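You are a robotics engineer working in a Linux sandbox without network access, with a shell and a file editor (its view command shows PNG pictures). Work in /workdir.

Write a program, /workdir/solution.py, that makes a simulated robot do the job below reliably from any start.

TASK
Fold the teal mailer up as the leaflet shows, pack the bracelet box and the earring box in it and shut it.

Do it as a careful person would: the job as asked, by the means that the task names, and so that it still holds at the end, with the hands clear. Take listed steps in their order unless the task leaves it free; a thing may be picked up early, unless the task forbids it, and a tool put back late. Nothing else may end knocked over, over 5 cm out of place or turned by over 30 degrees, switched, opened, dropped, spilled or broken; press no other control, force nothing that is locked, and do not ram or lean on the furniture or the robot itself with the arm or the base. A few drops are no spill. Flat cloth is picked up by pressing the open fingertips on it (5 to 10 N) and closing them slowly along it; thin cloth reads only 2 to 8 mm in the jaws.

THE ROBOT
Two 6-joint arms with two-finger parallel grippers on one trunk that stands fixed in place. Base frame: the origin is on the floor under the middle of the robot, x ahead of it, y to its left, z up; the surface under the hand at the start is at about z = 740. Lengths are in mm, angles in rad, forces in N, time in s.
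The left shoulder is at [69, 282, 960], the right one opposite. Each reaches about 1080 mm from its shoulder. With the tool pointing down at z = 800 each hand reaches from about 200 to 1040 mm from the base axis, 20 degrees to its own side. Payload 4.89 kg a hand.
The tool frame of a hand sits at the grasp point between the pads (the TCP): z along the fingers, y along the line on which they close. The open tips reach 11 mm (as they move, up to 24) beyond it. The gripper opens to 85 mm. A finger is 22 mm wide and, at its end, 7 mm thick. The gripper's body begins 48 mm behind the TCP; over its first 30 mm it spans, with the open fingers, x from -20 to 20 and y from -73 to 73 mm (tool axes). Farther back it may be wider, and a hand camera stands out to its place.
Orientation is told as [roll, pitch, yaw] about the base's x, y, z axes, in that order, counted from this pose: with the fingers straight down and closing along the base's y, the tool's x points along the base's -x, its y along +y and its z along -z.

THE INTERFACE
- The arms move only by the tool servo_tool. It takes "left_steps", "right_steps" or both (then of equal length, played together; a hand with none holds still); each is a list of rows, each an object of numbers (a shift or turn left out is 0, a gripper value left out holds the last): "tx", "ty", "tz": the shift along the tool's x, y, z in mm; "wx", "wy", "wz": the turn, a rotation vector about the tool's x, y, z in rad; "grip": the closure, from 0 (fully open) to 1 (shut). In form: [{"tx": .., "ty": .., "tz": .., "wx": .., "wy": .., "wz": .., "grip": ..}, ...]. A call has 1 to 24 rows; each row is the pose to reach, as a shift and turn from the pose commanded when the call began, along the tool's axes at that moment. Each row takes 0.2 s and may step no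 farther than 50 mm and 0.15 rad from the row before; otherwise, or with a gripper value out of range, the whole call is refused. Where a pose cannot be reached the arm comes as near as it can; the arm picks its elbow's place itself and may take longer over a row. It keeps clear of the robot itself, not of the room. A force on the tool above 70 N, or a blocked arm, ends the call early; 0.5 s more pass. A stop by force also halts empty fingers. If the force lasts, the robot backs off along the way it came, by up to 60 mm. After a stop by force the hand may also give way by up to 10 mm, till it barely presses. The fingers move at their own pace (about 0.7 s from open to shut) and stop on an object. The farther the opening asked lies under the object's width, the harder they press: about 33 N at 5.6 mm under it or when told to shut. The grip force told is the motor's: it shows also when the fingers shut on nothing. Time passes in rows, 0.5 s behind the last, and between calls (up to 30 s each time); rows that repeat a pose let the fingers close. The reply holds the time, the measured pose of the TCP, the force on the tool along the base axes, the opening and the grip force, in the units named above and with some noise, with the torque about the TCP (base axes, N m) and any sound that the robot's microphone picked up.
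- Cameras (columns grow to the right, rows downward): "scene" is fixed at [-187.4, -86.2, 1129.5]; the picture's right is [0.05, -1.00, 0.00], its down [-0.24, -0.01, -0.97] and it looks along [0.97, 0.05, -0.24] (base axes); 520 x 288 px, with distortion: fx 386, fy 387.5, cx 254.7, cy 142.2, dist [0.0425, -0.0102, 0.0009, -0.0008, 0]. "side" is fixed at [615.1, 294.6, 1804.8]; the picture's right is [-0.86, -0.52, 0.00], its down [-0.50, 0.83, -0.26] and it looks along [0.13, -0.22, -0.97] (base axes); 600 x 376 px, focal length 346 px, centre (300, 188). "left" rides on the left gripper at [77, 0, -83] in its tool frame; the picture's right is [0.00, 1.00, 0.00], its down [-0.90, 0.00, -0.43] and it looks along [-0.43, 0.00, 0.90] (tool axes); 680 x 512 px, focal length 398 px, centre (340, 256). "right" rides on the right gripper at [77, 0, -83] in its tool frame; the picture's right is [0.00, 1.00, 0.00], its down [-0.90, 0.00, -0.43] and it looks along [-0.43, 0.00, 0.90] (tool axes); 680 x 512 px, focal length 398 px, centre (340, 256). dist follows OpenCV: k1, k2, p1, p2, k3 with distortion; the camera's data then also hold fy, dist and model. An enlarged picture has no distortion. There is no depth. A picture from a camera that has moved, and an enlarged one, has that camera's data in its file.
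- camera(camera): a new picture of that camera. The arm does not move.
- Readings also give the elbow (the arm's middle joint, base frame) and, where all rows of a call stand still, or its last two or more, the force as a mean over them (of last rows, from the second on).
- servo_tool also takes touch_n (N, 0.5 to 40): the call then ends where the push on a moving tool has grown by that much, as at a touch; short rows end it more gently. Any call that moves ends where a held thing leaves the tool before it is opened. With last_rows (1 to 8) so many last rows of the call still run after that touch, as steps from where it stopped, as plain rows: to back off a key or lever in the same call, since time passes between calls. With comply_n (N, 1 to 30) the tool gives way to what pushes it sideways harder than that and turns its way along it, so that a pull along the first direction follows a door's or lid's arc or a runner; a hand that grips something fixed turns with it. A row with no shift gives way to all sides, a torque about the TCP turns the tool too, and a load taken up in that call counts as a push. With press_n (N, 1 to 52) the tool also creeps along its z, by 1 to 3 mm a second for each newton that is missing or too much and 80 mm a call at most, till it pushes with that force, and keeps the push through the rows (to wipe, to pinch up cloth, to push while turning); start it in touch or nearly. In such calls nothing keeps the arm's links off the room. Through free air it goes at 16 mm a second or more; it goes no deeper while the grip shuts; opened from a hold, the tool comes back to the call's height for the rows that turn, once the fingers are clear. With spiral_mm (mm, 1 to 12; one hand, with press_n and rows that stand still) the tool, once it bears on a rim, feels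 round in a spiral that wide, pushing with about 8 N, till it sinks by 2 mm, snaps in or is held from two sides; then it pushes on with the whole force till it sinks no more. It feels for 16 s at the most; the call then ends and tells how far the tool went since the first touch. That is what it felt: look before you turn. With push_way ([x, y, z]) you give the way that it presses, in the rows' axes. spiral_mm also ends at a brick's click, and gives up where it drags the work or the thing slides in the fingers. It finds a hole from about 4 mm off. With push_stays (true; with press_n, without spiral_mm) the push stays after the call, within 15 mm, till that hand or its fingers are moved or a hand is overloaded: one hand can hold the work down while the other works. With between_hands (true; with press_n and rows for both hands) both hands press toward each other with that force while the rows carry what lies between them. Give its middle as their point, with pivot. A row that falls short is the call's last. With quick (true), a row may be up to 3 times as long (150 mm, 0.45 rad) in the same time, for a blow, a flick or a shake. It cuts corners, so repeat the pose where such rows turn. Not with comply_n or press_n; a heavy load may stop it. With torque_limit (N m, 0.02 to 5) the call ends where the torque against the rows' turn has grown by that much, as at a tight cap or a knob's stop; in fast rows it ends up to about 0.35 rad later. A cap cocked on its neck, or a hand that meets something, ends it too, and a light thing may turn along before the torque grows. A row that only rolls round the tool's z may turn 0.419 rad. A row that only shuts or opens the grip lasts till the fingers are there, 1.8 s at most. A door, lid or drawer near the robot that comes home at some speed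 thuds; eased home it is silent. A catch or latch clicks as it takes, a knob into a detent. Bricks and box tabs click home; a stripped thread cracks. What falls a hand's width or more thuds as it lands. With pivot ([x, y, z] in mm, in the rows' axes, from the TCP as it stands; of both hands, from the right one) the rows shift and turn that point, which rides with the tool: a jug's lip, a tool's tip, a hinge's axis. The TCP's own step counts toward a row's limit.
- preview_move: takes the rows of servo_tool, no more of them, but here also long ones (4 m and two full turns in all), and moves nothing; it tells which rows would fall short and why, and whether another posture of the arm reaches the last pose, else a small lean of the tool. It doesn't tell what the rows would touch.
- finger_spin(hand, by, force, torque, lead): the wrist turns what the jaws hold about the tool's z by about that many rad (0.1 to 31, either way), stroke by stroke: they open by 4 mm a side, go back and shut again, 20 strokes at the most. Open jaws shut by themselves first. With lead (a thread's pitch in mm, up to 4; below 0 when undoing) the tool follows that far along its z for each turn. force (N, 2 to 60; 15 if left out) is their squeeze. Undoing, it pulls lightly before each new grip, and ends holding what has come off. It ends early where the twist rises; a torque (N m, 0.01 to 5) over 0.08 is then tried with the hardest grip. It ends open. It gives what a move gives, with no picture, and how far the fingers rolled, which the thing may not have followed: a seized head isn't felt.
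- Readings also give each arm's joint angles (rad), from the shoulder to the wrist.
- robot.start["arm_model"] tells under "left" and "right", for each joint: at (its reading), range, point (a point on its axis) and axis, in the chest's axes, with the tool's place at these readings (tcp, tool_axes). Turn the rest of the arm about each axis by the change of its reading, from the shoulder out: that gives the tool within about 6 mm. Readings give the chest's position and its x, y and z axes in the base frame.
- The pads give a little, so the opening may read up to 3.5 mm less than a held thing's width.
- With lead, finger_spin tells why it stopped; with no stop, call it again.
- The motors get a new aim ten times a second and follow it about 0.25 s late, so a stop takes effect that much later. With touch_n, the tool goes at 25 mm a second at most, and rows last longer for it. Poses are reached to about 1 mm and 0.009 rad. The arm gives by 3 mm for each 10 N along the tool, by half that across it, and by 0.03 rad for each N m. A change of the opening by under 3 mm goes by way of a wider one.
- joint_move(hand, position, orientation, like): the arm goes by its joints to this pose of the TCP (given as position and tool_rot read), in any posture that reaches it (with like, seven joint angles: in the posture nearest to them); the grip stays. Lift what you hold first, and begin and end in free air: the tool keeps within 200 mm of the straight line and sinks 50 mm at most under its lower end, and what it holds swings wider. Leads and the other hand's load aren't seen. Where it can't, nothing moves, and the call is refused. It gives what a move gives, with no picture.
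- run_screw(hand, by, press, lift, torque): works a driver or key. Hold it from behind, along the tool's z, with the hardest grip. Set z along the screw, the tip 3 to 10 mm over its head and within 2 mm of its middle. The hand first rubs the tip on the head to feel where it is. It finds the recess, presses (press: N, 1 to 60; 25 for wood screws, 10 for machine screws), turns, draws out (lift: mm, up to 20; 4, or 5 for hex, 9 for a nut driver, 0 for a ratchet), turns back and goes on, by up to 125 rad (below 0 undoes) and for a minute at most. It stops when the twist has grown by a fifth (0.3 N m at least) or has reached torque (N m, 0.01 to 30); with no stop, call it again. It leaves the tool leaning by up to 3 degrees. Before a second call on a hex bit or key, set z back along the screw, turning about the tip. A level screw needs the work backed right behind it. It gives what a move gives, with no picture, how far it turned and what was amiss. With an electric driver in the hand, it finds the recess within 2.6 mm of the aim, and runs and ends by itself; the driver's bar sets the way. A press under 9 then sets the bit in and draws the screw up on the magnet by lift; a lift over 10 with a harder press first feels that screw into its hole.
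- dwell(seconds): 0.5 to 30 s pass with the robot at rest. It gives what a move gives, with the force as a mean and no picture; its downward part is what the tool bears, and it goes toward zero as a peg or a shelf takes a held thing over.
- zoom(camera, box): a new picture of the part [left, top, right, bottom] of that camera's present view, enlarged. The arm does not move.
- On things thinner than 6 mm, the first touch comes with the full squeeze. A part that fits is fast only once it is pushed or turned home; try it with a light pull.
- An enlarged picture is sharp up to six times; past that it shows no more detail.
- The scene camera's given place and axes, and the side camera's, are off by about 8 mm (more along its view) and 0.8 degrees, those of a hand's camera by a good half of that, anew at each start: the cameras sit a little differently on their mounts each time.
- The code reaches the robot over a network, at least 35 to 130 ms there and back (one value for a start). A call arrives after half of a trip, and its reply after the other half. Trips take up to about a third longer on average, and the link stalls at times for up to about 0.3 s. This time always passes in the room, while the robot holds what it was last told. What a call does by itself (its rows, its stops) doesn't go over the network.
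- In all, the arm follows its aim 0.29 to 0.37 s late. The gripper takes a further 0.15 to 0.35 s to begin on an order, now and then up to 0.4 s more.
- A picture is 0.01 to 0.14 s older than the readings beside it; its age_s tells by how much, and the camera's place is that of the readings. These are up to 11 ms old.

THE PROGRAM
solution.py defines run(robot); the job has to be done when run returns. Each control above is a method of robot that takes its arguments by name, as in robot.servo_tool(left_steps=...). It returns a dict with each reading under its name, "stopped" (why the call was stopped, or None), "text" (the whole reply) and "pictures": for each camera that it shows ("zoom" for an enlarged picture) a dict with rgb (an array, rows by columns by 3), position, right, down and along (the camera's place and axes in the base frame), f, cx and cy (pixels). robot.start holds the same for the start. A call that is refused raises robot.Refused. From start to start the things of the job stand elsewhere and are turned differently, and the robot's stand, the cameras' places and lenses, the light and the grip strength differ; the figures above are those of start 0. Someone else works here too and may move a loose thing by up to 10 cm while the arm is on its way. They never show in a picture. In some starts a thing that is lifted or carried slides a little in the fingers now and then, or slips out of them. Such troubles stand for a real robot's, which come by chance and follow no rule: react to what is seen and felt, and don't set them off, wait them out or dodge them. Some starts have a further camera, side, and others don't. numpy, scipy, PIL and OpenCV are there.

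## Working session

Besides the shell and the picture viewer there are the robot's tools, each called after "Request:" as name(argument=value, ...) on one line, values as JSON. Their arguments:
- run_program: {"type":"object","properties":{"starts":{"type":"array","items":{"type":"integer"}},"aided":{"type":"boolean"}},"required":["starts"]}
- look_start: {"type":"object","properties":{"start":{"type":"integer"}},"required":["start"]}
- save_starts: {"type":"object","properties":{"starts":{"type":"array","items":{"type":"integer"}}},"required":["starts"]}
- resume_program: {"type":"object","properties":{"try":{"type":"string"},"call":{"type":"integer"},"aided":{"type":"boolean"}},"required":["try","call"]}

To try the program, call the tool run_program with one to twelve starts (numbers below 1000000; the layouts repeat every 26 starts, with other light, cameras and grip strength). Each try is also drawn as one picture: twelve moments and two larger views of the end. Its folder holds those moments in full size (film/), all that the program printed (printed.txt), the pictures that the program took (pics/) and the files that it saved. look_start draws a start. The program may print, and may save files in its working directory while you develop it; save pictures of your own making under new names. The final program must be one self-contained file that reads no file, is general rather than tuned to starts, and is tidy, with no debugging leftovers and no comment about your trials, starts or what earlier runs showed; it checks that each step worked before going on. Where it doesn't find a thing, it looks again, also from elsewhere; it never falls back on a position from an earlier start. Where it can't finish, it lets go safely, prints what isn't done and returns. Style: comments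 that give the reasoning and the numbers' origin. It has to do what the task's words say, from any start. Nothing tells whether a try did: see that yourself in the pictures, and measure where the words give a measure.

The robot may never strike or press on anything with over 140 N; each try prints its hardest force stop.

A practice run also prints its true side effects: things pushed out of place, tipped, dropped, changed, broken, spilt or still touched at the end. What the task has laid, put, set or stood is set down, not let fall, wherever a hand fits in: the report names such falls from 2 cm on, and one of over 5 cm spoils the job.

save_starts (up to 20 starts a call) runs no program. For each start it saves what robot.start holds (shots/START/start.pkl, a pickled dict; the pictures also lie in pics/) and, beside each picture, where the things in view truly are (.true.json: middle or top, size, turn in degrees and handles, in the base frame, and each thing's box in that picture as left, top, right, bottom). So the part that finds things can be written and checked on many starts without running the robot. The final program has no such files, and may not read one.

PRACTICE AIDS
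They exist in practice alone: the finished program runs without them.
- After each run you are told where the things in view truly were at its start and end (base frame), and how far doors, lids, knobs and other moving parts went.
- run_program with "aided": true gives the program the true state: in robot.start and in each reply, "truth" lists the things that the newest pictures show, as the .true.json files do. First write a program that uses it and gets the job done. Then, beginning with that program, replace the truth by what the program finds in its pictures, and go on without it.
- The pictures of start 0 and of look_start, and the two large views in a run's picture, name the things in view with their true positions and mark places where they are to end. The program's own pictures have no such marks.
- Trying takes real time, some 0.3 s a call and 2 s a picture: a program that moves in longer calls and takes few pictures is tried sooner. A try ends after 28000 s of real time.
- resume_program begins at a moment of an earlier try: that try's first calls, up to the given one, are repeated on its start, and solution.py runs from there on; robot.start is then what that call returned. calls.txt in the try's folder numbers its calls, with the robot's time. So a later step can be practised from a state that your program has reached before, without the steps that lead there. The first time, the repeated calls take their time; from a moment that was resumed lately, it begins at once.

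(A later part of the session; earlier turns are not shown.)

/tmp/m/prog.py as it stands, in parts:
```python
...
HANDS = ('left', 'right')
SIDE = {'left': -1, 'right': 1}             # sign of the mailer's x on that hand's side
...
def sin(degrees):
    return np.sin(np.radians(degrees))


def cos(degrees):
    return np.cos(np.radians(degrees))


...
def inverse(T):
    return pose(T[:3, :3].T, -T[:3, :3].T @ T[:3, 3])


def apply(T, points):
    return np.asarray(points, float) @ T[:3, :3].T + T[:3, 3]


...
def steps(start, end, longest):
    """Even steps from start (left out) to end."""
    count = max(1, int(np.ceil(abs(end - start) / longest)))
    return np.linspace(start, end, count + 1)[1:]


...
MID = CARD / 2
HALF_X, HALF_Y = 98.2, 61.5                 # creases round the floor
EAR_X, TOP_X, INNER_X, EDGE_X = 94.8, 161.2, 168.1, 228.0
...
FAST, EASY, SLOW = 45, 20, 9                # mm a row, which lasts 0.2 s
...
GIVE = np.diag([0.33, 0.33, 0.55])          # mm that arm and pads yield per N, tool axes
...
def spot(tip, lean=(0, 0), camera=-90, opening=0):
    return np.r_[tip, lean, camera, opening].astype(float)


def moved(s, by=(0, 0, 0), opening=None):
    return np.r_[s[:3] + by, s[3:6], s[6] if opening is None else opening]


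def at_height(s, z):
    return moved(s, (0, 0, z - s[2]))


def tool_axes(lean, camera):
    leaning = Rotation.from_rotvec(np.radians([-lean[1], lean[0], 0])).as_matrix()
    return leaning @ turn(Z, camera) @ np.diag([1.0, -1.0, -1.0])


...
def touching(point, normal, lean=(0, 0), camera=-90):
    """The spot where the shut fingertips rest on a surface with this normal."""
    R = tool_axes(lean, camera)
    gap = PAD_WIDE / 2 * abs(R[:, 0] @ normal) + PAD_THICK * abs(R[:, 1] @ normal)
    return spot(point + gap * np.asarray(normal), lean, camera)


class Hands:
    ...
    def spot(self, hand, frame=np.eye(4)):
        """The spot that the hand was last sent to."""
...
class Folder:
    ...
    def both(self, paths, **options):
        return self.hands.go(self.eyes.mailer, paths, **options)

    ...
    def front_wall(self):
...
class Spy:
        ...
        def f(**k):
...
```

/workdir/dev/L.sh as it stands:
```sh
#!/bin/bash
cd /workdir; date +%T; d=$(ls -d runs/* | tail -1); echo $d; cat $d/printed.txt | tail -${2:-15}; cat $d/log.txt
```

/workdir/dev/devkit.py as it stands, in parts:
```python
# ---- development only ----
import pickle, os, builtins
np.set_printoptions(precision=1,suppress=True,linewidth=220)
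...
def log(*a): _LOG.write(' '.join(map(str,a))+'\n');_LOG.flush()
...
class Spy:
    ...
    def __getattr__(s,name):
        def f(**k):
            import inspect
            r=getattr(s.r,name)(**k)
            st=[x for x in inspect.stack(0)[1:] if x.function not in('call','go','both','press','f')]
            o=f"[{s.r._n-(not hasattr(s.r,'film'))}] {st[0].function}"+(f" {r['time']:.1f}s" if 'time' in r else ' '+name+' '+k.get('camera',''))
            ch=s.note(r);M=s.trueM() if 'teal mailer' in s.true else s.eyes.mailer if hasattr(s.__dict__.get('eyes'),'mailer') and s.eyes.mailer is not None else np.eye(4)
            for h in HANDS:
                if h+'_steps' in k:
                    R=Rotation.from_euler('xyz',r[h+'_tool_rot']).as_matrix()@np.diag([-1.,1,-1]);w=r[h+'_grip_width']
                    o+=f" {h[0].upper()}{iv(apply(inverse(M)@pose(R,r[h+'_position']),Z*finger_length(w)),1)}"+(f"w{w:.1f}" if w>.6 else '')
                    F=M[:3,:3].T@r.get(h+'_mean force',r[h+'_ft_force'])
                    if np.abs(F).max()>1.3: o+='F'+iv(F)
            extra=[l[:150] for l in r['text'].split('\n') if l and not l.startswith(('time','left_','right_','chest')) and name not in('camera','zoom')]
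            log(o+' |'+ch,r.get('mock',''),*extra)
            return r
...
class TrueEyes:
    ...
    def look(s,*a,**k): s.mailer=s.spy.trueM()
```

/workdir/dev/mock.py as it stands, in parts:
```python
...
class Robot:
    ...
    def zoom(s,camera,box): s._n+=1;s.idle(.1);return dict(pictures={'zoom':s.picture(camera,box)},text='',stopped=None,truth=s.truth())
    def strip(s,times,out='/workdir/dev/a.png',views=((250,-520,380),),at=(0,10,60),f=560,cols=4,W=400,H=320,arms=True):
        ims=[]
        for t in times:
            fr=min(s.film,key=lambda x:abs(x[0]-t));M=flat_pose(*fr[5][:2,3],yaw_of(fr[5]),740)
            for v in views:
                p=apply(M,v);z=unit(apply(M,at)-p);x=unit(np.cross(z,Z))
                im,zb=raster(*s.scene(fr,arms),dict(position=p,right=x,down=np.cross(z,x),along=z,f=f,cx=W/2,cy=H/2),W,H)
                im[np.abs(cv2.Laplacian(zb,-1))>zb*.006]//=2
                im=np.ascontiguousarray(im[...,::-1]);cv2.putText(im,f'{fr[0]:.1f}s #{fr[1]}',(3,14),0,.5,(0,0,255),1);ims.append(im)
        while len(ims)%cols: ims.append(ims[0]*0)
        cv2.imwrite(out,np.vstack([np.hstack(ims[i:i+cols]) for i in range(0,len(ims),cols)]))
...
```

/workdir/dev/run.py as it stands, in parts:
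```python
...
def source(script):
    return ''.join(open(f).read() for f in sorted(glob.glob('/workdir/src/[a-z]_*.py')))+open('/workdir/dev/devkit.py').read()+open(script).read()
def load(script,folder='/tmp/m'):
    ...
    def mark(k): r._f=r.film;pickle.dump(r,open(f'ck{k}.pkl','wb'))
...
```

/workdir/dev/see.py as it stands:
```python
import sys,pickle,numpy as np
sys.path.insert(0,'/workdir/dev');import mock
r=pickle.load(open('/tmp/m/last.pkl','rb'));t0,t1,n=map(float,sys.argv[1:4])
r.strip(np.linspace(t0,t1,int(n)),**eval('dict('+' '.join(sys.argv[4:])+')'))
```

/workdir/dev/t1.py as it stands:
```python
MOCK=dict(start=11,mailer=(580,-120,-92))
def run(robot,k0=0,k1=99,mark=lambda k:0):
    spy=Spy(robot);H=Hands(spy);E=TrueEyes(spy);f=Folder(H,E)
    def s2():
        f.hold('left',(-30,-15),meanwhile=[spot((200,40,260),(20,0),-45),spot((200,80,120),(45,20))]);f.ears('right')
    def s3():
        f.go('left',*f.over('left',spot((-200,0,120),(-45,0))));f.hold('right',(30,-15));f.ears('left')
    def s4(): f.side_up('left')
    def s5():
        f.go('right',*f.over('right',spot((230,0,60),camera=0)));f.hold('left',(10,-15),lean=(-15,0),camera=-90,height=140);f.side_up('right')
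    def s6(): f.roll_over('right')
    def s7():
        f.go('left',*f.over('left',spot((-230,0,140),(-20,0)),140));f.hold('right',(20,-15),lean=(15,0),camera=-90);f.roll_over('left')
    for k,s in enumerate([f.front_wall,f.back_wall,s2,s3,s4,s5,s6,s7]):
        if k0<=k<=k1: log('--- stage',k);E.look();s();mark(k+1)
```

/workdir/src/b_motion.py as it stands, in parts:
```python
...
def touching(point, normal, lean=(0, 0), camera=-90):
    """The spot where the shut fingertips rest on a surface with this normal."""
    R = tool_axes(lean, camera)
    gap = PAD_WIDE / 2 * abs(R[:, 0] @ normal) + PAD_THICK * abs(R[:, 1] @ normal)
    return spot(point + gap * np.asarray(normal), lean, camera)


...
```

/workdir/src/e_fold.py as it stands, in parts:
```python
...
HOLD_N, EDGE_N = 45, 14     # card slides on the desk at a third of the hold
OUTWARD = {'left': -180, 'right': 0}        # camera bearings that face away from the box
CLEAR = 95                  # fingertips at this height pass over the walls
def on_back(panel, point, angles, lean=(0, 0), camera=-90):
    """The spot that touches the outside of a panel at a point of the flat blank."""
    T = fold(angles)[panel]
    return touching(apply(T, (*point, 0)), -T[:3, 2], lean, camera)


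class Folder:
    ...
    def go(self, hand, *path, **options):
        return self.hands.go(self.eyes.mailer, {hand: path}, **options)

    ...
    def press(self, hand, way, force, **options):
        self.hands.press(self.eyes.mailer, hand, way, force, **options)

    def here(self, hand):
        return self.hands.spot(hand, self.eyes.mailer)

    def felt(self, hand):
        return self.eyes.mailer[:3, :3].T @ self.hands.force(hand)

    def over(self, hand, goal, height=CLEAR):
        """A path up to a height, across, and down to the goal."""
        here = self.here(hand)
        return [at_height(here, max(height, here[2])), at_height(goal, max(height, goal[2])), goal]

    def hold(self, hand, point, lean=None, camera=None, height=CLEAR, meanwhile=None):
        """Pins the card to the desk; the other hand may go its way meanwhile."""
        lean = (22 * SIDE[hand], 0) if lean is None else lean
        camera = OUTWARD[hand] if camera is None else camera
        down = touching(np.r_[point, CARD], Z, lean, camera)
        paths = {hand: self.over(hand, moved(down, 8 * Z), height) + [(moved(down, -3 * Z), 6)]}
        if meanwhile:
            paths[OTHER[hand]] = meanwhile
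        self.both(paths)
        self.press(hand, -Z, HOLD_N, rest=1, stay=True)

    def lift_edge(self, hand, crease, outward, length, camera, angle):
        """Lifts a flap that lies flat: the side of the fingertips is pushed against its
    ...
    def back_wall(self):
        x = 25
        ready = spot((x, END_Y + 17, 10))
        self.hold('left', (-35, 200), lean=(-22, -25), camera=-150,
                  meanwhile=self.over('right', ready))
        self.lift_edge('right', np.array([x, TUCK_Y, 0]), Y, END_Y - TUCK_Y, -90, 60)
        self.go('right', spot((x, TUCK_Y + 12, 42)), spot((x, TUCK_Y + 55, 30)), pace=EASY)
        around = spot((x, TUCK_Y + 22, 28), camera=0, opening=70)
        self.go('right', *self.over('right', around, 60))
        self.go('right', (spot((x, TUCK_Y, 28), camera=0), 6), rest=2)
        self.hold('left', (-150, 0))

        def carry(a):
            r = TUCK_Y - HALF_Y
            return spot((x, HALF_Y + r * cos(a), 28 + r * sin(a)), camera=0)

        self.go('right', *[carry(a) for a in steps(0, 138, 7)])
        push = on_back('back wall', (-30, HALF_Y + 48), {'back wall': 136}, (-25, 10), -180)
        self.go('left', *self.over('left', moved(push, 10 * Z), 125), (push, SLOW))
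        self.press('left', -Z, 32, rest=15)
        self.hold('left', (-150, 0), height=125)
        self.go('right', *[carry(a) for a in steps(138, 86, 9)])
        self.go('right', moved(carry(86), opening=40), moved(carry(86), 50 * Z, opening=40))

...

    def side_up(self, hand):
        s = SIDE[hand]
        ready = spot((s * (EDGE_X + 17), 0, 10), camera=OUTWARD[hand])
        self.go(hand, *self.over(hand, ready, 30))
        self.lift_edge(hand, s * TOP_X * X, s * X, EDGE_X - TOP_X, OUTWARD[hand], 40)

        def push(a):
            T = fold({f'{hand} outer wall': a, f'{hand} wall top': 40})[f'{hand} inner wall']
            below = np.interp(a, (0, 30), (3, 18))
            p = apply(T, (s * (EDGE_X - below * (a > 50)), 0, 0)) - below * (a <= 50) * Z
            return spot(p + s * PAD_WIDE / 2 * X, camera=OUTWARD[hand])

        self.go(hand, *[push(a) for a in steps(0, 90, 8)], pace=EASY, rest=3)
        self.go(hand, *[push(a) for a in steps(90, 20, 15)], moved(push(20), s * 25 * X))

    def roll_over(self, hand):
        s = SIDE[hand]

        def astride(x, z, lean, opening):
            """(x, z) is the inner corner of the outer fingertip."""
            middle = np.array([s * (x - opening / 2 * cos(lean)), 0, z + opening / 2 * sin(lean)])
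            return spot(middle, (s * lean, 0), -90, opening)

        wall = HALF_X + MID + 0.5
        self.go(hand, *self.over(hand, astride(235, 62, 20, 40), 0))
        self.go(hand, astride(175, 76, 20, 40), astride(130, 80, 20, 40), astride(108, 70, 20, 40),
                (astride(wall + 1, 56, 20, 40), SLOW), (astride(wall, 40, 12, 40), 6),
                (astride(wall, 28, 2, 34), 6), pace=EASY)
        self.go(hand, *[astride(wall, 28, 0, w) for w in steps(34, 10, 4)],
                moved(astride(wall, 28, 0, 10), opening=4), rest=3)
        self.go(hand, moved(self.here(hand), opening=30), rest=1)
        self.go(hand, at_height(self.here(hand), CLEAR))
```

View /workdir/dev/a.png

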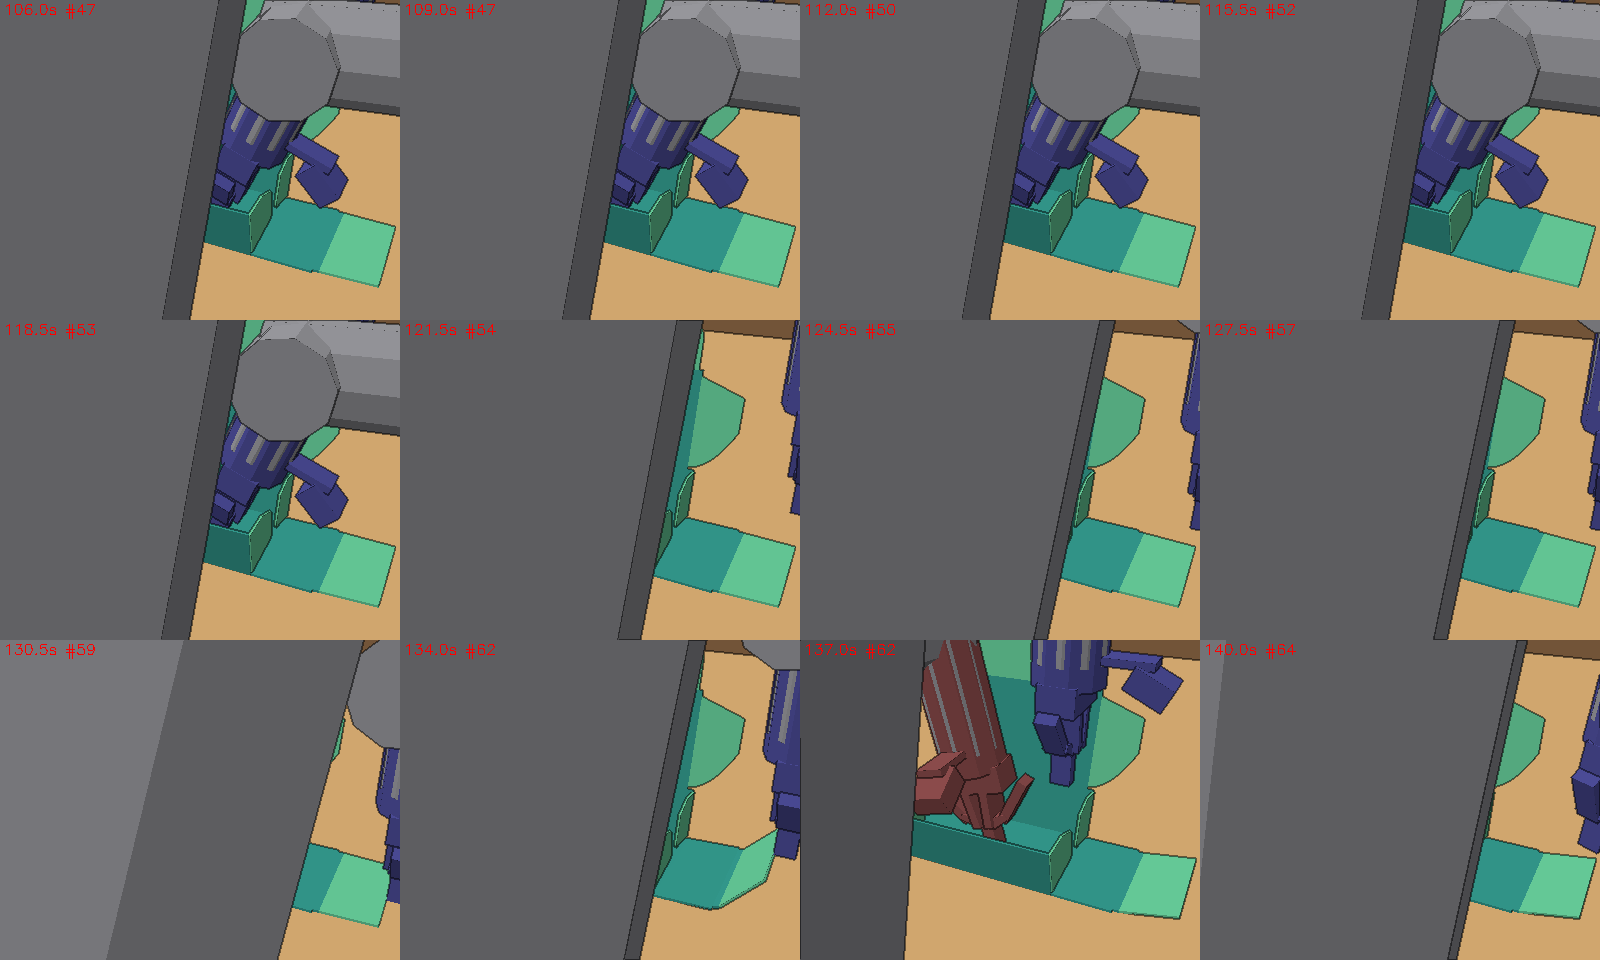

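```bash
cd /workdir; python - <<'E'
s=open('src/e_fold.py').read()
i=s.index("    def side_up(")
s=s[:i]+'''    def side_up(self, hand):
        s = SIDE[hand]
        ready = spot((s * (EDGE_X + 17), 0, 10), camera=OUTWARD[hand])
        self.go(hand, *self.over(hand, ready, 30))
        self.lift_edge(hand, s * (INNER_X - 2) * X, s * X, EDGE_X - INNER_X + 2, OUTWARD[hand], 60)

        def push(a):
            angles = {f'{hand} outer wall': a, f'{hand} wall top': 5, f'{hand} inner wall': 45}
            lean = np.interp(a, (0, 60), (40, 20))
            return on_back(f'{hand} inner wall', (s * (INNER_X + 32), 0), angles, (s * lean, 0))

        self.go(hand, (spot((s * 200, 0, 38), camera=OUTWARD[hand]), EASY),
                (spot((s * 240, 0, 22), camera=OUTWARD[hand]), EASY),
                moved(push(-4), s * 30 * X), (push(-4), EASY))
        self.go(hand, *[push(a) for a in steps(-4, 70, 12)])

    def roll_over(self, hand):
        s = SIDE[hand]

        def astride(x, z, lean, opening):
            """(x, z) is the inner corner of the outer fingertip."""
            middle = np.array([s * (x - opening / 2 * cos(lean)), 0, z + opening / 2 * sin(lean)])
            return spot(middle, (s * lean, 0), -90, opening)

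        wall = HALF_X + MID + 0.5
        self.go(hand, astride(150, 76, 20, 38), astride(120, 76, 20, 38), astride(104, 66, 20, 38),
                pace=EASY)
        self.go(hand, (astride(wall + 2, 54, 20, 38), SLOW))
        self.go(hand, (astride(wall, 42, 13, 38), 6))
        self.go(hand, (astride(wall, 28, 0, 38), 6))
        self.go(hand, *[astride(wall, 28, 0, w) for w in steps(38, 10, 4)],
                moved(astride(wall, 28, 0, 10), opening=4), rest=3)
        self.go(hand, moved(self.here(hand), opening=30), rest=1)
        self.go(hand, at_height(self.here(hand), CLEAR))
'''
open('src/e_fold.py','w').write(s)
s=open('dev/t1.py').read()
i=s.index("    def s4()");j=s.index("    for k,s in")
s=s[:i]+'''    def s4(): f.side_up('left')
    def s5(): f.roll_over('left')
    def s6():
        f.go('right',*f.over('right',spot((230,0,60),camera=0)));f.hold('left',(-30,-15));f.side_up('right')
    def s7(): f.roll_over('right')
'''+s[j:]
open('dev/t1.py','w').write(s)
E
sed -i 's/W=400,H=320,arms=True/W=400,H=300,arms=False/' dev/mock.py
python dev/run.py dev/t1.py 4 7 ; python dev/see.py 118 134 12 'views=((-30,-500,200),),at=(-110,0,70),f=750'
```

```text
--- stage 4
[47] side_up 109.2s L(-245.0,-0.0,8.8) | 
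[48] lift_edge 110.2s L(-243.4,0.0,-0.0)F(-0,-0,3) | 
[49] lift_edge 111.4s L(-239.1,-0.0,0.1)F(-14,0,3) | 
[50] lift_edge 112.8s L(-236.0,0.1,21.2)F(-14,0,3) | Lt=10 Li=10 
[51] lift_edge 114.2s L(-224.7,0.0,41.5)F(-12,0,7) | Lt=13 Li=29 
[52] lift_edge 115.6s L(-206.0,0.0,56.0)F(-8,1,11) | Lt=11 Li=52 
[53] side_up 120.0s L(-197.3,0.1,15.8) | Lo=5 Lt=5 Li=32 
[54] side_up 122.0s L(-110.4,-0.7,98.9)F(-2,0,0) | Lo=73 Lt=7 Li=36 
--- stage 5
[55] roll_over 123.6s L(-86.3,-0.7,74.2)w37.9F(-3,-0,4) | LFe=93 LBe=93 Lo=91 Lt=17 Li=54 
[56] roll_over 124.6s L(-83.7,-0.6,62.6)w38.1F(-1,-0,5) | Lt=37 Li=57 
[57] roll_over 125.8s L(-81.2,-0.4,48.8)w38.1F(-0,-0,6) | LFe=95 LBe=96 Lt=51 Li=68 
[58] roll_over 127.2s L(-80.8,-0.3,32.2)w38.6F(-0,-0,11) | LFe=90 LBe=90 Lo=89 Lt=41 Li=100 
[59] roll_over 130.0s L(-85.8,-0.2,31.8)w30.1F(19,-0,8) | LFe=89 LBe=89 Lt=37 Li=112 
[60] roll_over 131.0s L(-85.5,-0.2,32.1)w31.7F(20,-0,10) | 
[61] roll_over 132.0s L(-92.3,-0.7,95.4)w30.0 | LFe=87 LBe=87 Lo=51 Lt=25 Li=63 
--- stage 6
[62] s6 134.2s R(229.6,0.4,41.1) | 
[63] hold 137.7s L(-83.3,-4.6,72.4)F(1,-1,76) | teal(579,-173,741,-86,0) Lo=48 Lt=33 Li=83 

5s real, sim 106..138s, peak 76NTraceback (most recent call last):
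  File "/tmp/m/prog.py", line 397, in both
    return self.hands.go(self.eyes.mailer, paths, **options)
           ~~~~~~~~~~~~~^^^^^^^^^^^^^^^^^^^^^^^^^^^^^^^^^^^^
  File "/tmp/m/prog.py", line 323, in go
    if self.call({h: [r[min(k, len(r) - 1)] for k in part] for h, r in rows.items()},
       ~~~~~~~~~^^^^^^^^^^^^^^^^^^^^^^^^^^^^^^^^^^^^^^^^^^^^^^^^^^^^^^^^^^^^^^^^^^^^^
                 options):
                 ^^^^^^^^
  File "/tmp/m/prog.py", line 361, in call
    raise Failed(f'a move was stopped ({stopped})')
prog.Failed: a move was stopped (row 14 (left hand): the force on the tool passed its limit)
```

View /workdir/dev/a.png

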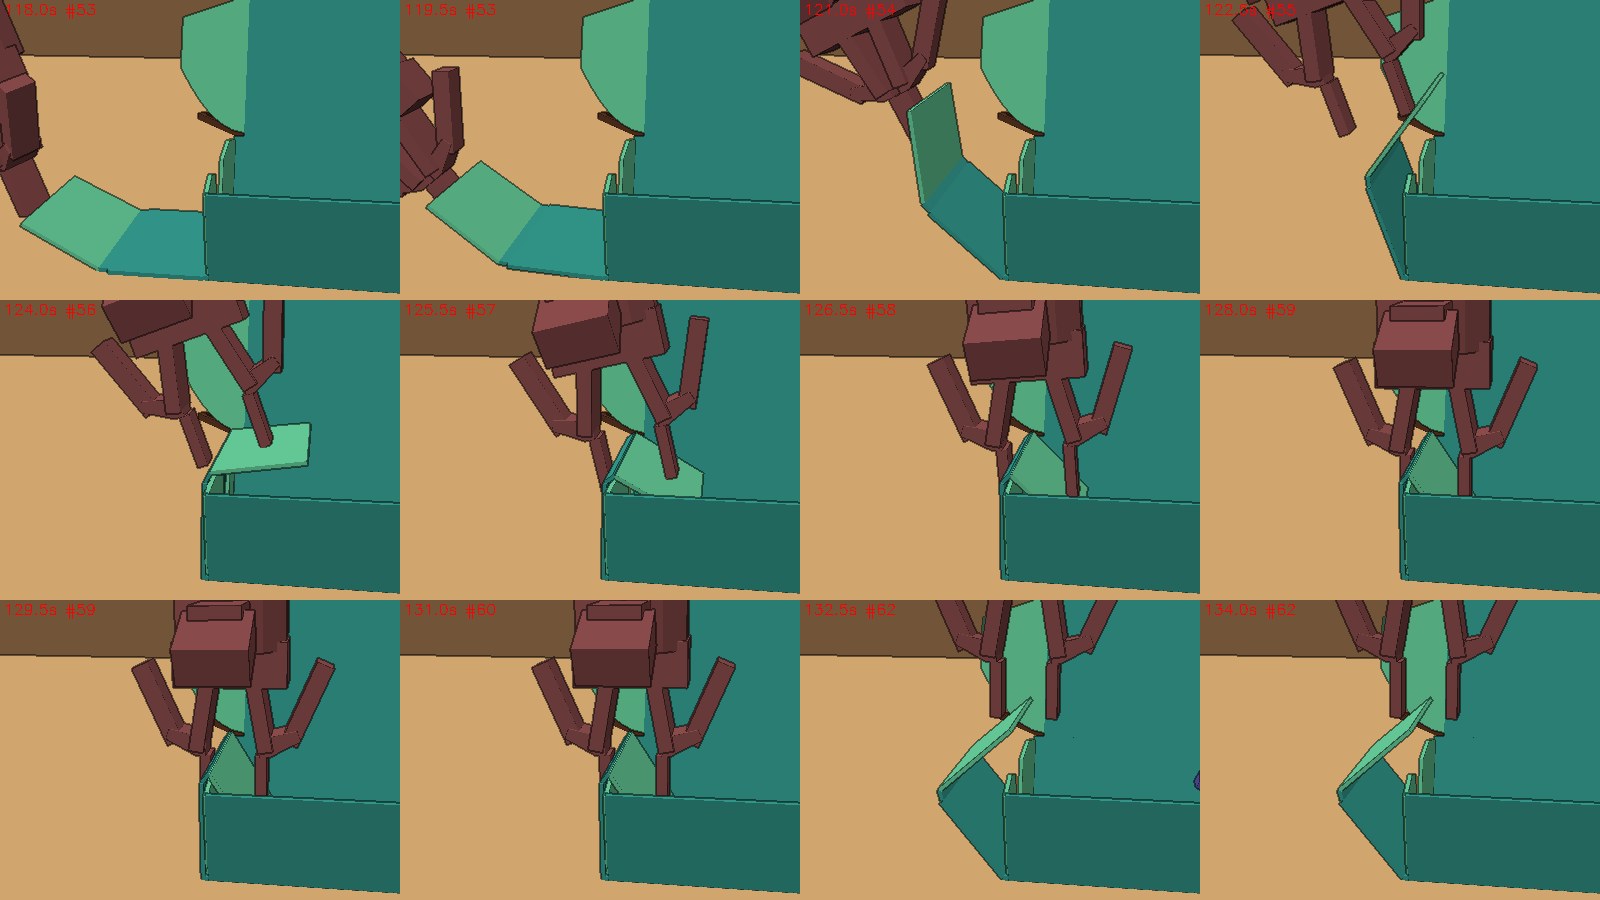

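```bash
cd /workdir; python - <<'E'
s=open('dev/t1.py').read()
s=s.replace("    def s2():","""    def s0():
        P={h:touching(np.array([SIDE[h]*130,0,3.]),Z,(SIDE[h]*10,0),OUTWARD[h]*.5-45) for h in HANDS}
        f.both({h:[moved(p,40*Z),(moved(p,-2*Z),EASY)] for h,p in P.items()})
        d=apply(inverse(E.mailer),(582,-200,740))
        f.both({h:[moved(p,d-2*Z)] for h,p in P.items()},pace=12,press_n=6)
        f.both({h:[moved(f.here(h),30*Z)] for h in HANDS});E.look();f.front_wall()
    def s2():""").replace("[f.front_wall,","[s0,").replace("k1=99","k1=K1").replace("k0=0","k0=K0").replace("MOCK=dict(start=11,mailer=(580,-120,-92))","MOCK=dict(start=11);K0=0;K1=99")
open('dev/t1.py','w').write(s)
E
cat > dev/mk.py <<'E'
"""mk.py script k0 k1 : writes solution.py for a practice run"""
import sys,glob
s=''.join(open(f).read() for f in sorted(glob.glob('/workdir/src/[a-z]_*.py')))
if len(sys.argv)>1:
    s+=open('/workdir/dev/devkit.py').read()+open(sys.argv[1]).read()
    if len(sys.argv)>2: s=s.replace('K0=0;K1=99',f'K0={sys.argv[2]};K1={sys.argv[3]}')
    if len(sys.argv)>4: s=s.replace('STATE=None','STATE='+repr(open(sys.argv[4],'rb').read()))
open('/workdir/solution.py','w').write(s)
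E
python dev/run.py dev/t1.py 0 1 | head -22; python dev/mk.py dev/t1.py 0 5
```

```text
--- stage 0
[1] s0 2.8s L(-130.1,1.2,4.8)F(0,-0,5) R(130.9,1.0,4.8)F(-0,0,6) | 
[2] s0 4.6s L(-129.8,1.0,4.8)F(2,2,6) R(130.1,0.3,4.8)F(-1,2,6) | teal(583,-200,741,-88,0) 
[3] s0 5.4s L(-130.8,0.1,32.0) R(130.5,0.1,31.9) | 
[4] hold 8.4s L(-39.0,32.0,6.9)F(0,-0,4) R(34.3,-140.9,9.9) | 
[5] hold 9.4s L(-38.6,32.0,5.9)F(0,-0,45) | 
[6] lift_edge 10.4s R(34.4,-138.8,-0.0) | 
[7] lift_edge 11.6s R(34.2,-134.9,0.1)F(2,-13,1) | 
[8] lift_edge 13.0s R(34.1,-131.7,21.4)F(4,-14,1) | teal(584,-200,741,-88,0) F=20 
[9] lift_edge 14.4s R(34.1,-119.7,42.1)F(3,-13,5) | F=42 
[10] lift_edge 15.8s R(33.2,-95.2,50.0)F(-0,-6,3) | F=70 
[11] front_wall 17.4s R(34.7,-35.9,39.8)F(-1,-5,1) | F=134 
[12] front_wall 21.2s R(34.8,-30.1,31.8)F(-1,-8,29) | F=143 LFe=-6 RFe=-6 
[13] front_wall 23.0s R(34.0,-91.0,47.3) | F=84 LFe=-0 RFe=-0 
--- stage 1
[14] hold 26.4s L(-38.7,199.6,10.9) R(24.9,315.9,10.0) |  NEAR 6 grip/grip
[15] hold 27.4s L(-38.1,200.0,8.4)F(2,0,45) | 
[16] lift_edge 28.4s R(25.0,313.9,-0.0) | 
[17] lift_edge 29.6s R(25.0,311.1,0.1)F(1,13,2) | teal(583,-199,742,-88,0) 
[18] lift_edge 31.0s R(24.7,308.2,19.1)F(3,14,1) | teal(582,-197,742,-88,0) tuck=20 
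[19] lift_edge 32.4s R(24.6,297.7,37.5)F(2,13,6) | tuck=42 
[20] lift_edge 33.8s R(23.9,275.9,43.6)F(-0,6,3) | tuck=70 
```

```bash
cd /workdir; python - <<'E'
s=open('src/e_fold.py').read()
s=s.replace("""camera=-150,
                  meanwhile=self.over('right', ready))""","""camera=-150,
                  meanwhile=[at_height(self.here('right'), CLEAR), spot((110, -60, CLEAR)),
                             spot((90, 300, 60)), ready])""")
open('src/e_fold.py','w').write(s)
E
python dev/run.py dev/t1.py 1 1 | grep -c NEAR; python dev/mk.py dev/t1.py 0 5
```

```text
0
```

Request:
run_program(starts=[11], aided=true)

```text
start 11: the program crashed; ended at 13 s after 7 calls; force stops 1, the hardest at 70 N; side effects: mailer is still touched; picture: runs/013_start11/film.png
truly, at the start (base frame, mm): teal mailer middle [645.0, -206.0, 741.0], turned -88.0 degrees; bracelet box middle [1041.0, -106.0, 753.0], turned -57.0 degrees; teal mailer inside top [649.0, -205.0, 743.0], turned -88.0 degrees; earring box middle [981.0, -14.0, 753.0], turned -147.0 degrees; teal mailer left inner wall middle [639.0, -7.0, 741.0], turned to 0.0 degrees (shut 90.0, open 0.0); teal mailer left wall top middle [640.0, -41.0, 741.0], turned to 0.0 degrees (shut 90.0, open 0.0); teal mailer right front ear middle [557.0, -331.0, 741.0], turned to -0.0 degrees (shut 90.0, open 0.0); teal mailer left front ear middle [550.0, -86.0, 741.0], turned to -0.0 degrees (shut 90.0, open 0.0); teal mailer left outer wall middle [641.0, -76.0, 741.0], turned to 0.0 degrees (shut 90.0, open 0.0); teal mailer right outer wall middle [649.0, -335.0, 741.0], turned to 0.0 degrees (shut 90.0, open 0.0); teal mailer right wall top middle [650.0, -370.0, 741.0], turned to 0.0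 degrees (shut 90.0, open 0.0); teal mailer right inner wall middle [652.0, -405.0, 741.0], turned to 0.0 degrees (shut 90.0, open 0.0); teal mailer front wall middle [553.0, -208.0, 741.0], turned to 0.0 degrees (shut 90.0, open 0.0); teal mailer left back ear middle [733.0, -80.0, 741.0], turned to 0.0 degrees (shut 90.0, open 0.0); teal mailer right back ear middle [741.0, -325.0, 741.0], turned to 0.0 degrees (shut 90.0, open 0.0); teal mailer back wall middle [738.0, -203.0, 741.0], turned to -0.0 degrees (shut 90.0, open 0.0)
truly, at the end (base frame, mm): teal mailer middle [605.0, -202.0, 741.0], turned -87.0 degrees; bracelet box middle [1041.0, -106.0, 753.0], turned -57.0 degrees; teal mailer inside top [609.0, -202.0, 743.0], turned -87.0 degrees; earring box middle [981.0, -14.0, 753.0], turned -147.0 degrees; teal mailer front wall middle [512.0, -206.0, 742.0], turned to 0.0 degrees (shut 90.0, open 0.0); teal mailer back wall middle [698.0, -197.0, 742.0], turned to 0.0 degrees (shut 90.0, open 0.0); teal mailer left outer wall middle [599.0, -72.0, 742.0], turned to 0.0 degrees (shut 90.0, open 0.0); teal mailer left back ear middle [691.0, -75.0, 742.0], turned to 0.2 degrees (shut 90.0, open 0.0); teal mailer right front ear middle [519.0, -328.0, 742.0], turned to 0.0 degrees (shut 90.0, open 0.0); teal mailer left wall top middle [597.0, -37.0, 742.0], turned to 0.3 degrees (shut 90.0, open 0.0); teal mailer left front ear middle [508.0, -84.0, 742.0], turned to 0.1 degrees (shut 90.0, open 0.0); teal mailer left inner wall middle [596.0, -3.0, 742.0], turned to -0.0 degrees (shut 90.0, open 0.0); teal mailer lid middle [789.0, -193.0, 742.0], turned to -0.0 degrees (shut 90.0, open 0.0); teal mailer right outer wall middle [611.0, -332.0, 742.0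], turned to 0.4 degrees (shut 90.0, open 0.0); teal mailer left lid wing middle [785.0, -83.0, 742.0], turned to 0.1 degrees (shut 90.0, open 0.0); teal mailer right back ear middle [702.0, -320.0, 742.0], turned to 0.0 degrees (shut 90.0, open 0.0)
truly, parts that move: teal mailer left inner wall turns from 90 (shut) to 0 (open) degrees: 0 at the start, 0 to 0 on the way, -0 at the end; teal mailer left wall top turns from 90 (shut) to 0 (open) degrees: 0 at the start, 0 to 0.3 on the way, 0.3 at the end; teal mailer right front ear turns from 90 (shut) to 0 (open) degrees: -0 at the start, -0 to -0 on the way, 0 at the end; teal mailer left front ear turns from 90 (shut) to 0 (open) degrees: -0 at the start, -0 to 0.1 on the way, 0.1 at the end; teal mailer left outer wall turns from 90 (shut) to 0 (open) degrees: 0 at the start, 0 to 0 on the way, 0 at the end; teal mailer right outer wall turns from 90 (shut) to 0 (open) degrees: 0 at the start, 0 to 0.4 on the way, 0.4 at the end; teal mailer right wall top turns from 90 (shut) to 0 (open) degrees: 0 at the start, 0 to 0.3 on the way, 0.3 at the end; teal mailer right inner wall turns from 90 (shut) to 0 (open) degrees: 0 at the start, 0 to 0 on the way, -0 at the end
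Traceback (most recent call last):
  File "solution.py", line 593, in run
    if k0<=k<=k1: log('--- stage',k);E.look();s();mark(k+1)
                                              ~^^
  File "solution.py", line 582, in s0
    f.both({h:[moved(f.here(h),30*Z)] for h in HANDS});E.look();f.front_wall()
                                                                ~~~~~~~~~~~~^^
  File "solution.py", line 445, in front_wall
    self.lift_edge('right', np.array([x, -HALF_Y, 0]), -Y, 62.5, -90, 60)
    ~~~~~~~~~~~~~~^^^^^^^^^^^^^^^^^^^^^^^^^^^^^^^^^^^^^^^^^^^^^^^^^^^^^^^
  File "solution.py", line 432, in lift_edge
    self.press(hand, -outward, EDGE_N, rest=2)
    ~~~~~~~~~~^^^^^^^^^^^^^^^^^^^^^^^^^^^^^^^^
  File "solution.py", line 400, in press
    self.hands.press(self.eyes.mailer, hand, way, force, **options)
    ~~~~~~~~~~~~~~~~^^^^^^^^^^^^^^^^^^^^^^^^^^^^^^^^^^^^^^^^^^^^^^^
  File "solution.py", line 367, in press
    self.go(frame, {hand: path or [self.spot(hand, frame)]}, pace, rest, press_n=force,
    ~~~~~~~^^^^^^^^^^^^^^^^^^^^^^^^^^^^^^^^^^^^^^^^^^^^^^^^^^^^^^^^^^^^^^^^^^^^^^^^^^^^
  File "solution.py", line 323, in go
    if self.call({h: [r[min(k, len(r) - 1)] for k in part] for h, r in rows.items()},
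       ~~~~~~~~~^^^^^^^^^^^^^^^^^^^^^^^^^^^^^^^^^^^^^^^^^^^^^^^^^^^^^^^^^^^^^^^^^^^^^
  File "solution.py", line 361, in call
    raise Failed(f'a move was stopped ({stopped})')
<run_path>.Failed: a move was stopped (stopped in row 3 (left hand): the force on the tool passed its limit at 70 N (the readings are from after the stop); the commanded pose is now the measured one)
```

```bash
cd /workdir; dev/L.sh
```

```text
14:30:57
runs/013_start11
    self.hands.press(self.eyes.mailer, hand, way, force, **options)
    ~~~~~~~~~~~~~~~~^^^^^^^^^^^^^^^^^^^^^^^^^^^^^^^^^^^^^^^^^^^^^^^
  File "solution.py", line 367, in press
    self.go(frame, {hand: path or [self.spot(hand, frame)]}, pace, rest, press_n=force,
    ~~~~~~~^^^^^^^^^^^^^^^^^^^^^^^^^^^^^^^^^^^^^^^^^^^^^^^^^^^^^^^^^^^^^^^^^^^^^^^^^^^^
            push_way=[float(v) for v in way], push_stays=stay)
            ^^^^^^^^^^^^^^^^^^^^^^^^^^^^^^^^^^^^^^^^^^^^^^^^^^
  File "solution.py", line 323, in go
    if self.call({h: [r[min(k, len(r) - 1)] for k in part] for h, r in rows.items()},
       ~~~~~~~~~^^^^^^^^^^^^^^^^^^^^^^^^^^^^^^^^^^^^^^^^^^^^^^^^^^^^^^^^^^^^^^^^^^^^^
                 options):
                 ^^^^^^^^
  File "solution.py", line 361, in call
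    raise Failed(f'a move was stopped ({stopped})')
<run_path>.Failed: a move was stopped (stopped in row 3 (left hand): the force on the tool passed its limit at 70 N (the readings are from after the stop); the commanded pose is now the measured one)
--- stage 0
[2] s0 2.7s L(-130.6,-0.5,4.1)F(1,-1,2) R(130.7,1.2,4.2)F(0,-1,4) |  left joints allow a turn about the tool's z of: [2.793, -3.316] right joints allow a turn about the tool's z of: [4.014, -1.92]
[3] s0 4.7s L(-132.2,-19.0,3.7)F(-0,3,5) R(128.5,-18.3,4.1)F(2,1,4) | teal(602,-201,742,-88,0)  left joints allow a turn about the tool's z of: [2.793, -3.142] right joints allow a turn about the tool's z of: [4.014, -1.92]
[4] s0 5.6s L(-133.1,-19.2,29.8) R(128.4,-18.8,31.6) |  left joints allow a turn about the tool's z of: [2.793, -3.142] right joints allow a turn about the tool's z of: [4.014, -1.92]
[5] hold 8.7s L(-38.3,31.2,7.0) R(34.9,-140.4,11.5) |  left joints allow a turn about the tool's z of: [1.92, -4.014] right joints allow a turn about the tool's z of: [2.967, -3.142]
[6] hold 9.8s L(-38.3,31.3,6.3)F(-3,-4,15) |  left joints allow a turn about the tool's z of: [1.92, -4.014]
[7] lift_edge 11.8s R(35.1,-138.7,0.8) |  right joints allow a turn about the tool's z of: [2.967, -3.142]
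[8] lift_edge 13.3s R(32.9,-136.0,-0.2)F(1,-4,1) | teal(605,-202,742,-87,0)  right joints allow a turn about the tool's z of: [2.967, -2.967] stops so far: 1, the hardest at 70 N stopped in row 3 (left hand): the force on the tool passed its limit at 70 N (the readings are from after the stop); the commanded pose is now the mea
```

```bash
cd /workdir; grep -h "L tip" runs/010_start11/log.txt runs/011_start11/log.txt | cut -c1-130 | head -12; python - <<'E'
s=open('dev/devkit.py').read()
s=s.replace("('time','left_','right_','chest')","('time','left','right','chest','stops so')").replace("import pickle, os, builtins","import pickle, os, builtins, time, traceback\n_T0=time.time()")
s=s.replace("""(f" {r['time']:.1f}s" if""","""(f" {r['time']:.1f}s"+('' if hasattr(s.r,'film') else f"/{time.time()-_T0:.0f}") if""")
s=s.replace("""            extra=[""","""                elif h+'_ft_force' in r and np.linalg.norm(r[h+'_ft_force'])>3 and not hasattr(s.r,'film'): o+=f" {h[0]}{np.linalg.norm(r[h+'_ft_force']):.0f}N"
            extra=[""")
s+='''def stages(L,k0,k1,mark,before=lambda:0):
    try:
        for k,s in enumerate(L):
            if k0<=k<=k1: log('--- stage',k);before();s();mark(k+1)
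    except Exception as e: log('EXC',repr(e),[f'{x.name}:{x.lineno}' for x in traceback.extract_tb(e.__traceback__)][1:])
'''
open('dev/devkit.py','w').write(s)
s=open('dev/t1.py').read()
s=s[:s.index("    for k,s in")]+"    stages([s0,f.back_wall,s2,s3,s4,s5,s6,s7],k0,k1,mark,E.look)\n"
s=s.replace("(moved(p,-2*Z),EASY)","(moved(p,-5*Z),EASY)").replace("moved(p,d-2*Z)] for h,p in P.items()},pace=12,press_n=6)","moved(p,d-5*Z)] for h,p in P.items()},pace=12)")
open('dev/t1.py','w').write(s)
s=open('src/e_fold.py').read()
s=s.replace("""        paths = {hand: self.over(hand, moved(down, 8 * Z), height) + [(moved(down, -3 * Z), 6)]}""","""        R = tool_axes(lean, camera)
        sink = -R @ GIVE @ R.T @ Z
        paths = {hand: self.over(hand, moved(down, 6 * Z), height) + [(moved(down, 22 * sink), 6)]}""")
s=s.replace("""        self.press(hand, -Z, HOLD_N, rest=1, stay=True)""","""        for _ in range(3):
            missing = HOLD_N - self.felt(hand)[2]
            if missing < 7:
                return
            self.go(hand, moved(self.here(hand), 0.75 * missing * sink))""")
open('src/e_fold.py','w').write(s)
E
sed -i 's/cat $d\/printed.txt | tail -${2:-15}; //' dev/L.sh; python dev/run.py dev/t1.py 0 0 | head -8; python dev/mk.py dev/t1.py 0 5
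```

```text
[1] 85 t=22.9 L tip[ 4.3 30.2  8. ] e[0. 0. 0.] F[-2.6 -3.1 44.2] w40.7 R tip[ 25.8 -73.1  63.9] e[0. 0. 0.] F[ 2.9 -3.9 11.6] w0.
[3] left off t=27.5 L tip[-134.7   20.2   21.4] e[0.3 0.2 1.4] F[ 0.4 -0.   0.2] w0.3 R tip[ 25.8 -72.3  63.8] e[-0.   0.7 -0.1] F
[4] press t=29.6 L tip[-134.5   20.5    5.3] e[0. 0. 0.] F[-0.7 -3.2 13.9] w0.3 R tip[ 25.7 -72.8  64.2] e[-0.1  0.3  0.3] F[ 0.1 
[5] 105 t=31.8 L tip[-134.5   20.5    5.3] e[0. 0. 0.] F[-0.8 -5.1 25.1] w0.3 R tip[ 25.4 -51.4  20.4] e[0. 0. 0.] F[-0.8  0.6  0.
--- stage 0
[1] s0 2.8s L(-130.1,1.2,4.4)F(0,-0,12) R(130.9,1.0,4.4)F(-0,0,12) | 
[2] s0 4.6s L(-129.6,0.8,4.5)F(3,4,12) R(129.9,0.2,4.4)F(-2,4,12) | teal(584,-200,741,-88,0) 
[3] s0 5.4s L(-131.0,-0.4,29.6) R(130.4,-0.3,29.3) | 
[4] hold 8.6s L(-39.0,33.0,6.4)F(-2,-0,25) R(34.8,-140.9,8.9) | 
[5] hold 9.4s L(-38.8,33.0,5.9)F(-5,-0,43) | 
[6] lift_edge 10.4s R(34.9,-139.0,-0.0)F(0,-1,3) | 
[7] lift_edge 11.6s R(34.7,-135.0,-0.0)F(2,-14,3) | 
```

Request:
run_program(starts=[11], aided=true)

```text
start 11: the program ran to its end; ended at 154 s after 66 calls; force stops 0; side effects: mailer is still touched; picture: runs/014_start11/film.png
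truly, at the start (base frame, mm): teal mailer middle [645.0, -206.0, 741.0], turned -88.0 degrees; bracelet box middle [1041.0, -106.0, 753.0], turned -57.0 degrees; teal mailer inside top [649.0, -205.0, 743.0], turned -88.0 degrees; earring box middle [981.0, -14.0, 753.0], turned -147.0 degrees; teal mailer left inner wall middle [639.0, -7.0, 741.0], turned to 0.0 degrees (shut 90.0, open 0.0); teal mailer left wall top middle [640.0, -41.0, 741.0], turned to 0.0 degrees (shut 90.0, open 0.0); teal mailer right front ear middle [557.0, -331.0, 741.0], turned to -0.0 degrees (shut 90.0, open 0.0); teal mailer left front ear middle [550.0, -86.0, 741.0], turned to -0.0 degrees (shut 90.0, open 0.0); teal mailer left outer wall middle [641.0, -76.0, 741.0], turned to 0.0 degrees (shut 90.0, open 0.0); teal mailer right outer wall middle [649.0, -335.0, 741.0], turned to 0.0 degrees (shut 90.0, open 0.0); teal mailer right wall top middle [650.0, -370.0, 741.0], turned to 0.0 degrees (shut 90.0, open 0.0); teal mailer right inner wall middle [652.0, -405.0, 741.0], turned to 0.0 degrees (shut 90.0, open 0.0); teal mailer front wall middle [553.0, -208.0, 741.0], turned to 0.0 degrees (shut 90.0, open 0.0); teal mailer left back ear middle [733.0, -80.0, 741.0], turned to 0.0 degrees (shut 90.0, open 0.0); teal mailer right back ear middle [741.0, -325.0, 741.0], turned to 0.0 degrees (shut 90.0, open 0.0); teal mailer back wall middle [738.0, -203.0, 741.0], turned to -0.0 degrees (shut 90.0, open 0.0)
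truly, at the end (base frame, mm): teal mailer middle [612.0, -207.0, 741.0], turned -88.0 degrees; bracelet box middle [1041.0, -106.0, 753.0], turned -57.0 degrees; teal mailer inside top [616.0, -207.0, 743.0], turned -88.0 degrees; earring box middle [981.0, -14.0, 753.0], turned -147.0 degrees; teal mailer left inner wall middle [607.0, -96.0, 812.0], turned to 88.8 degrees (shut 90.0, open 0.0); teal mailer left wall top middle [606.0, -70.0, 795.0], turned to 10.8 degrees (shut 90.0, open 0.0); teal mailer front wall middle [519.0, -211.0, 742.0], turned to 0.1 degrees (shut 90.0, open 0.0); teal mailer left outer wall middle [607.0, -90.0, 767.0], turned to 53.4 degrees (shut 90.0, open 0.0); teal mailer right outer wall middle [617.0, -337.0, 742.0], turned to 0.2 degrees (shut 90.0, open 0.0); teal mailer right front ear middle [525.0, -334.0, 742.0], turned to 0.0 degrees (shut 90.0, open 0.0); teal mailer back wall middle [705.0, -204.0, 741.0], turned to 0.0 degrees (shut 90.0, open 0.0); teal mailer right wall top middle [619.0, -372.0, 742.0], turned to 0.4 degrees (shut 90.0, open 0.0); teal mailer right back ear middle [709.0, -326.0, 742.0], turned to 0.0 degrees (shut 90.0, open 0.0); teal mailer left back ear middle [698.0, -81.0, 742.0], turned to 0.1 degrees (shut 90.0, open 0.0); teal mailer left front ear middle [515.0, -89.0, 742.0], turned to 0.0 degrees (shut 90.0, open 0.0); teal mailer right inner wall middle [620.0, -406.0, 742.0], turned to -0.0 degrees (shut 90.0, open 0.0)
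truly, parts that move: teal mailer left inner wall turns from 90 (shut) to 0 (open) degrees: 0 at the start, 0 to 154.1 on the way, 88.8 at the end; teal mailer left wall top turns from 90 (shut) to 0 (open) degrees: 0 at the start, 0 to 25 on the way, 10.8 at the end; teal mailer right front ear turns from 90 (shut) to 0 (open) degrees: -0 at the start, -0 to 0.1 on the way, 0 at the end; teal mailer left front ear turns from 90 (shut) to 0 (open) degrees: -0 at the start, -0 to -0 on the way, 0 at the end; teal mailer left outer wall turns from 90 (shut) to 0 (open) degrees: 0 at the start, -0.2 to 103.1 on the way, 53.4 at the end; teal mailer right outer wall turns from 90 (shut) to 0 (open) degrees: 0 at the start, 0 to 0.4 on the way, 0.2 at the end; teal mailer right wall top turns from 90 (shut) to 0 (open) degrees: 0 at the start, 0 to 0.6 on the way, 0.4 at the end; teal mailer right inner wall turns from 90 (shut) to 0 (open) degrees: 0 at the start, 0 to 0 on the way, -0 at the end
```

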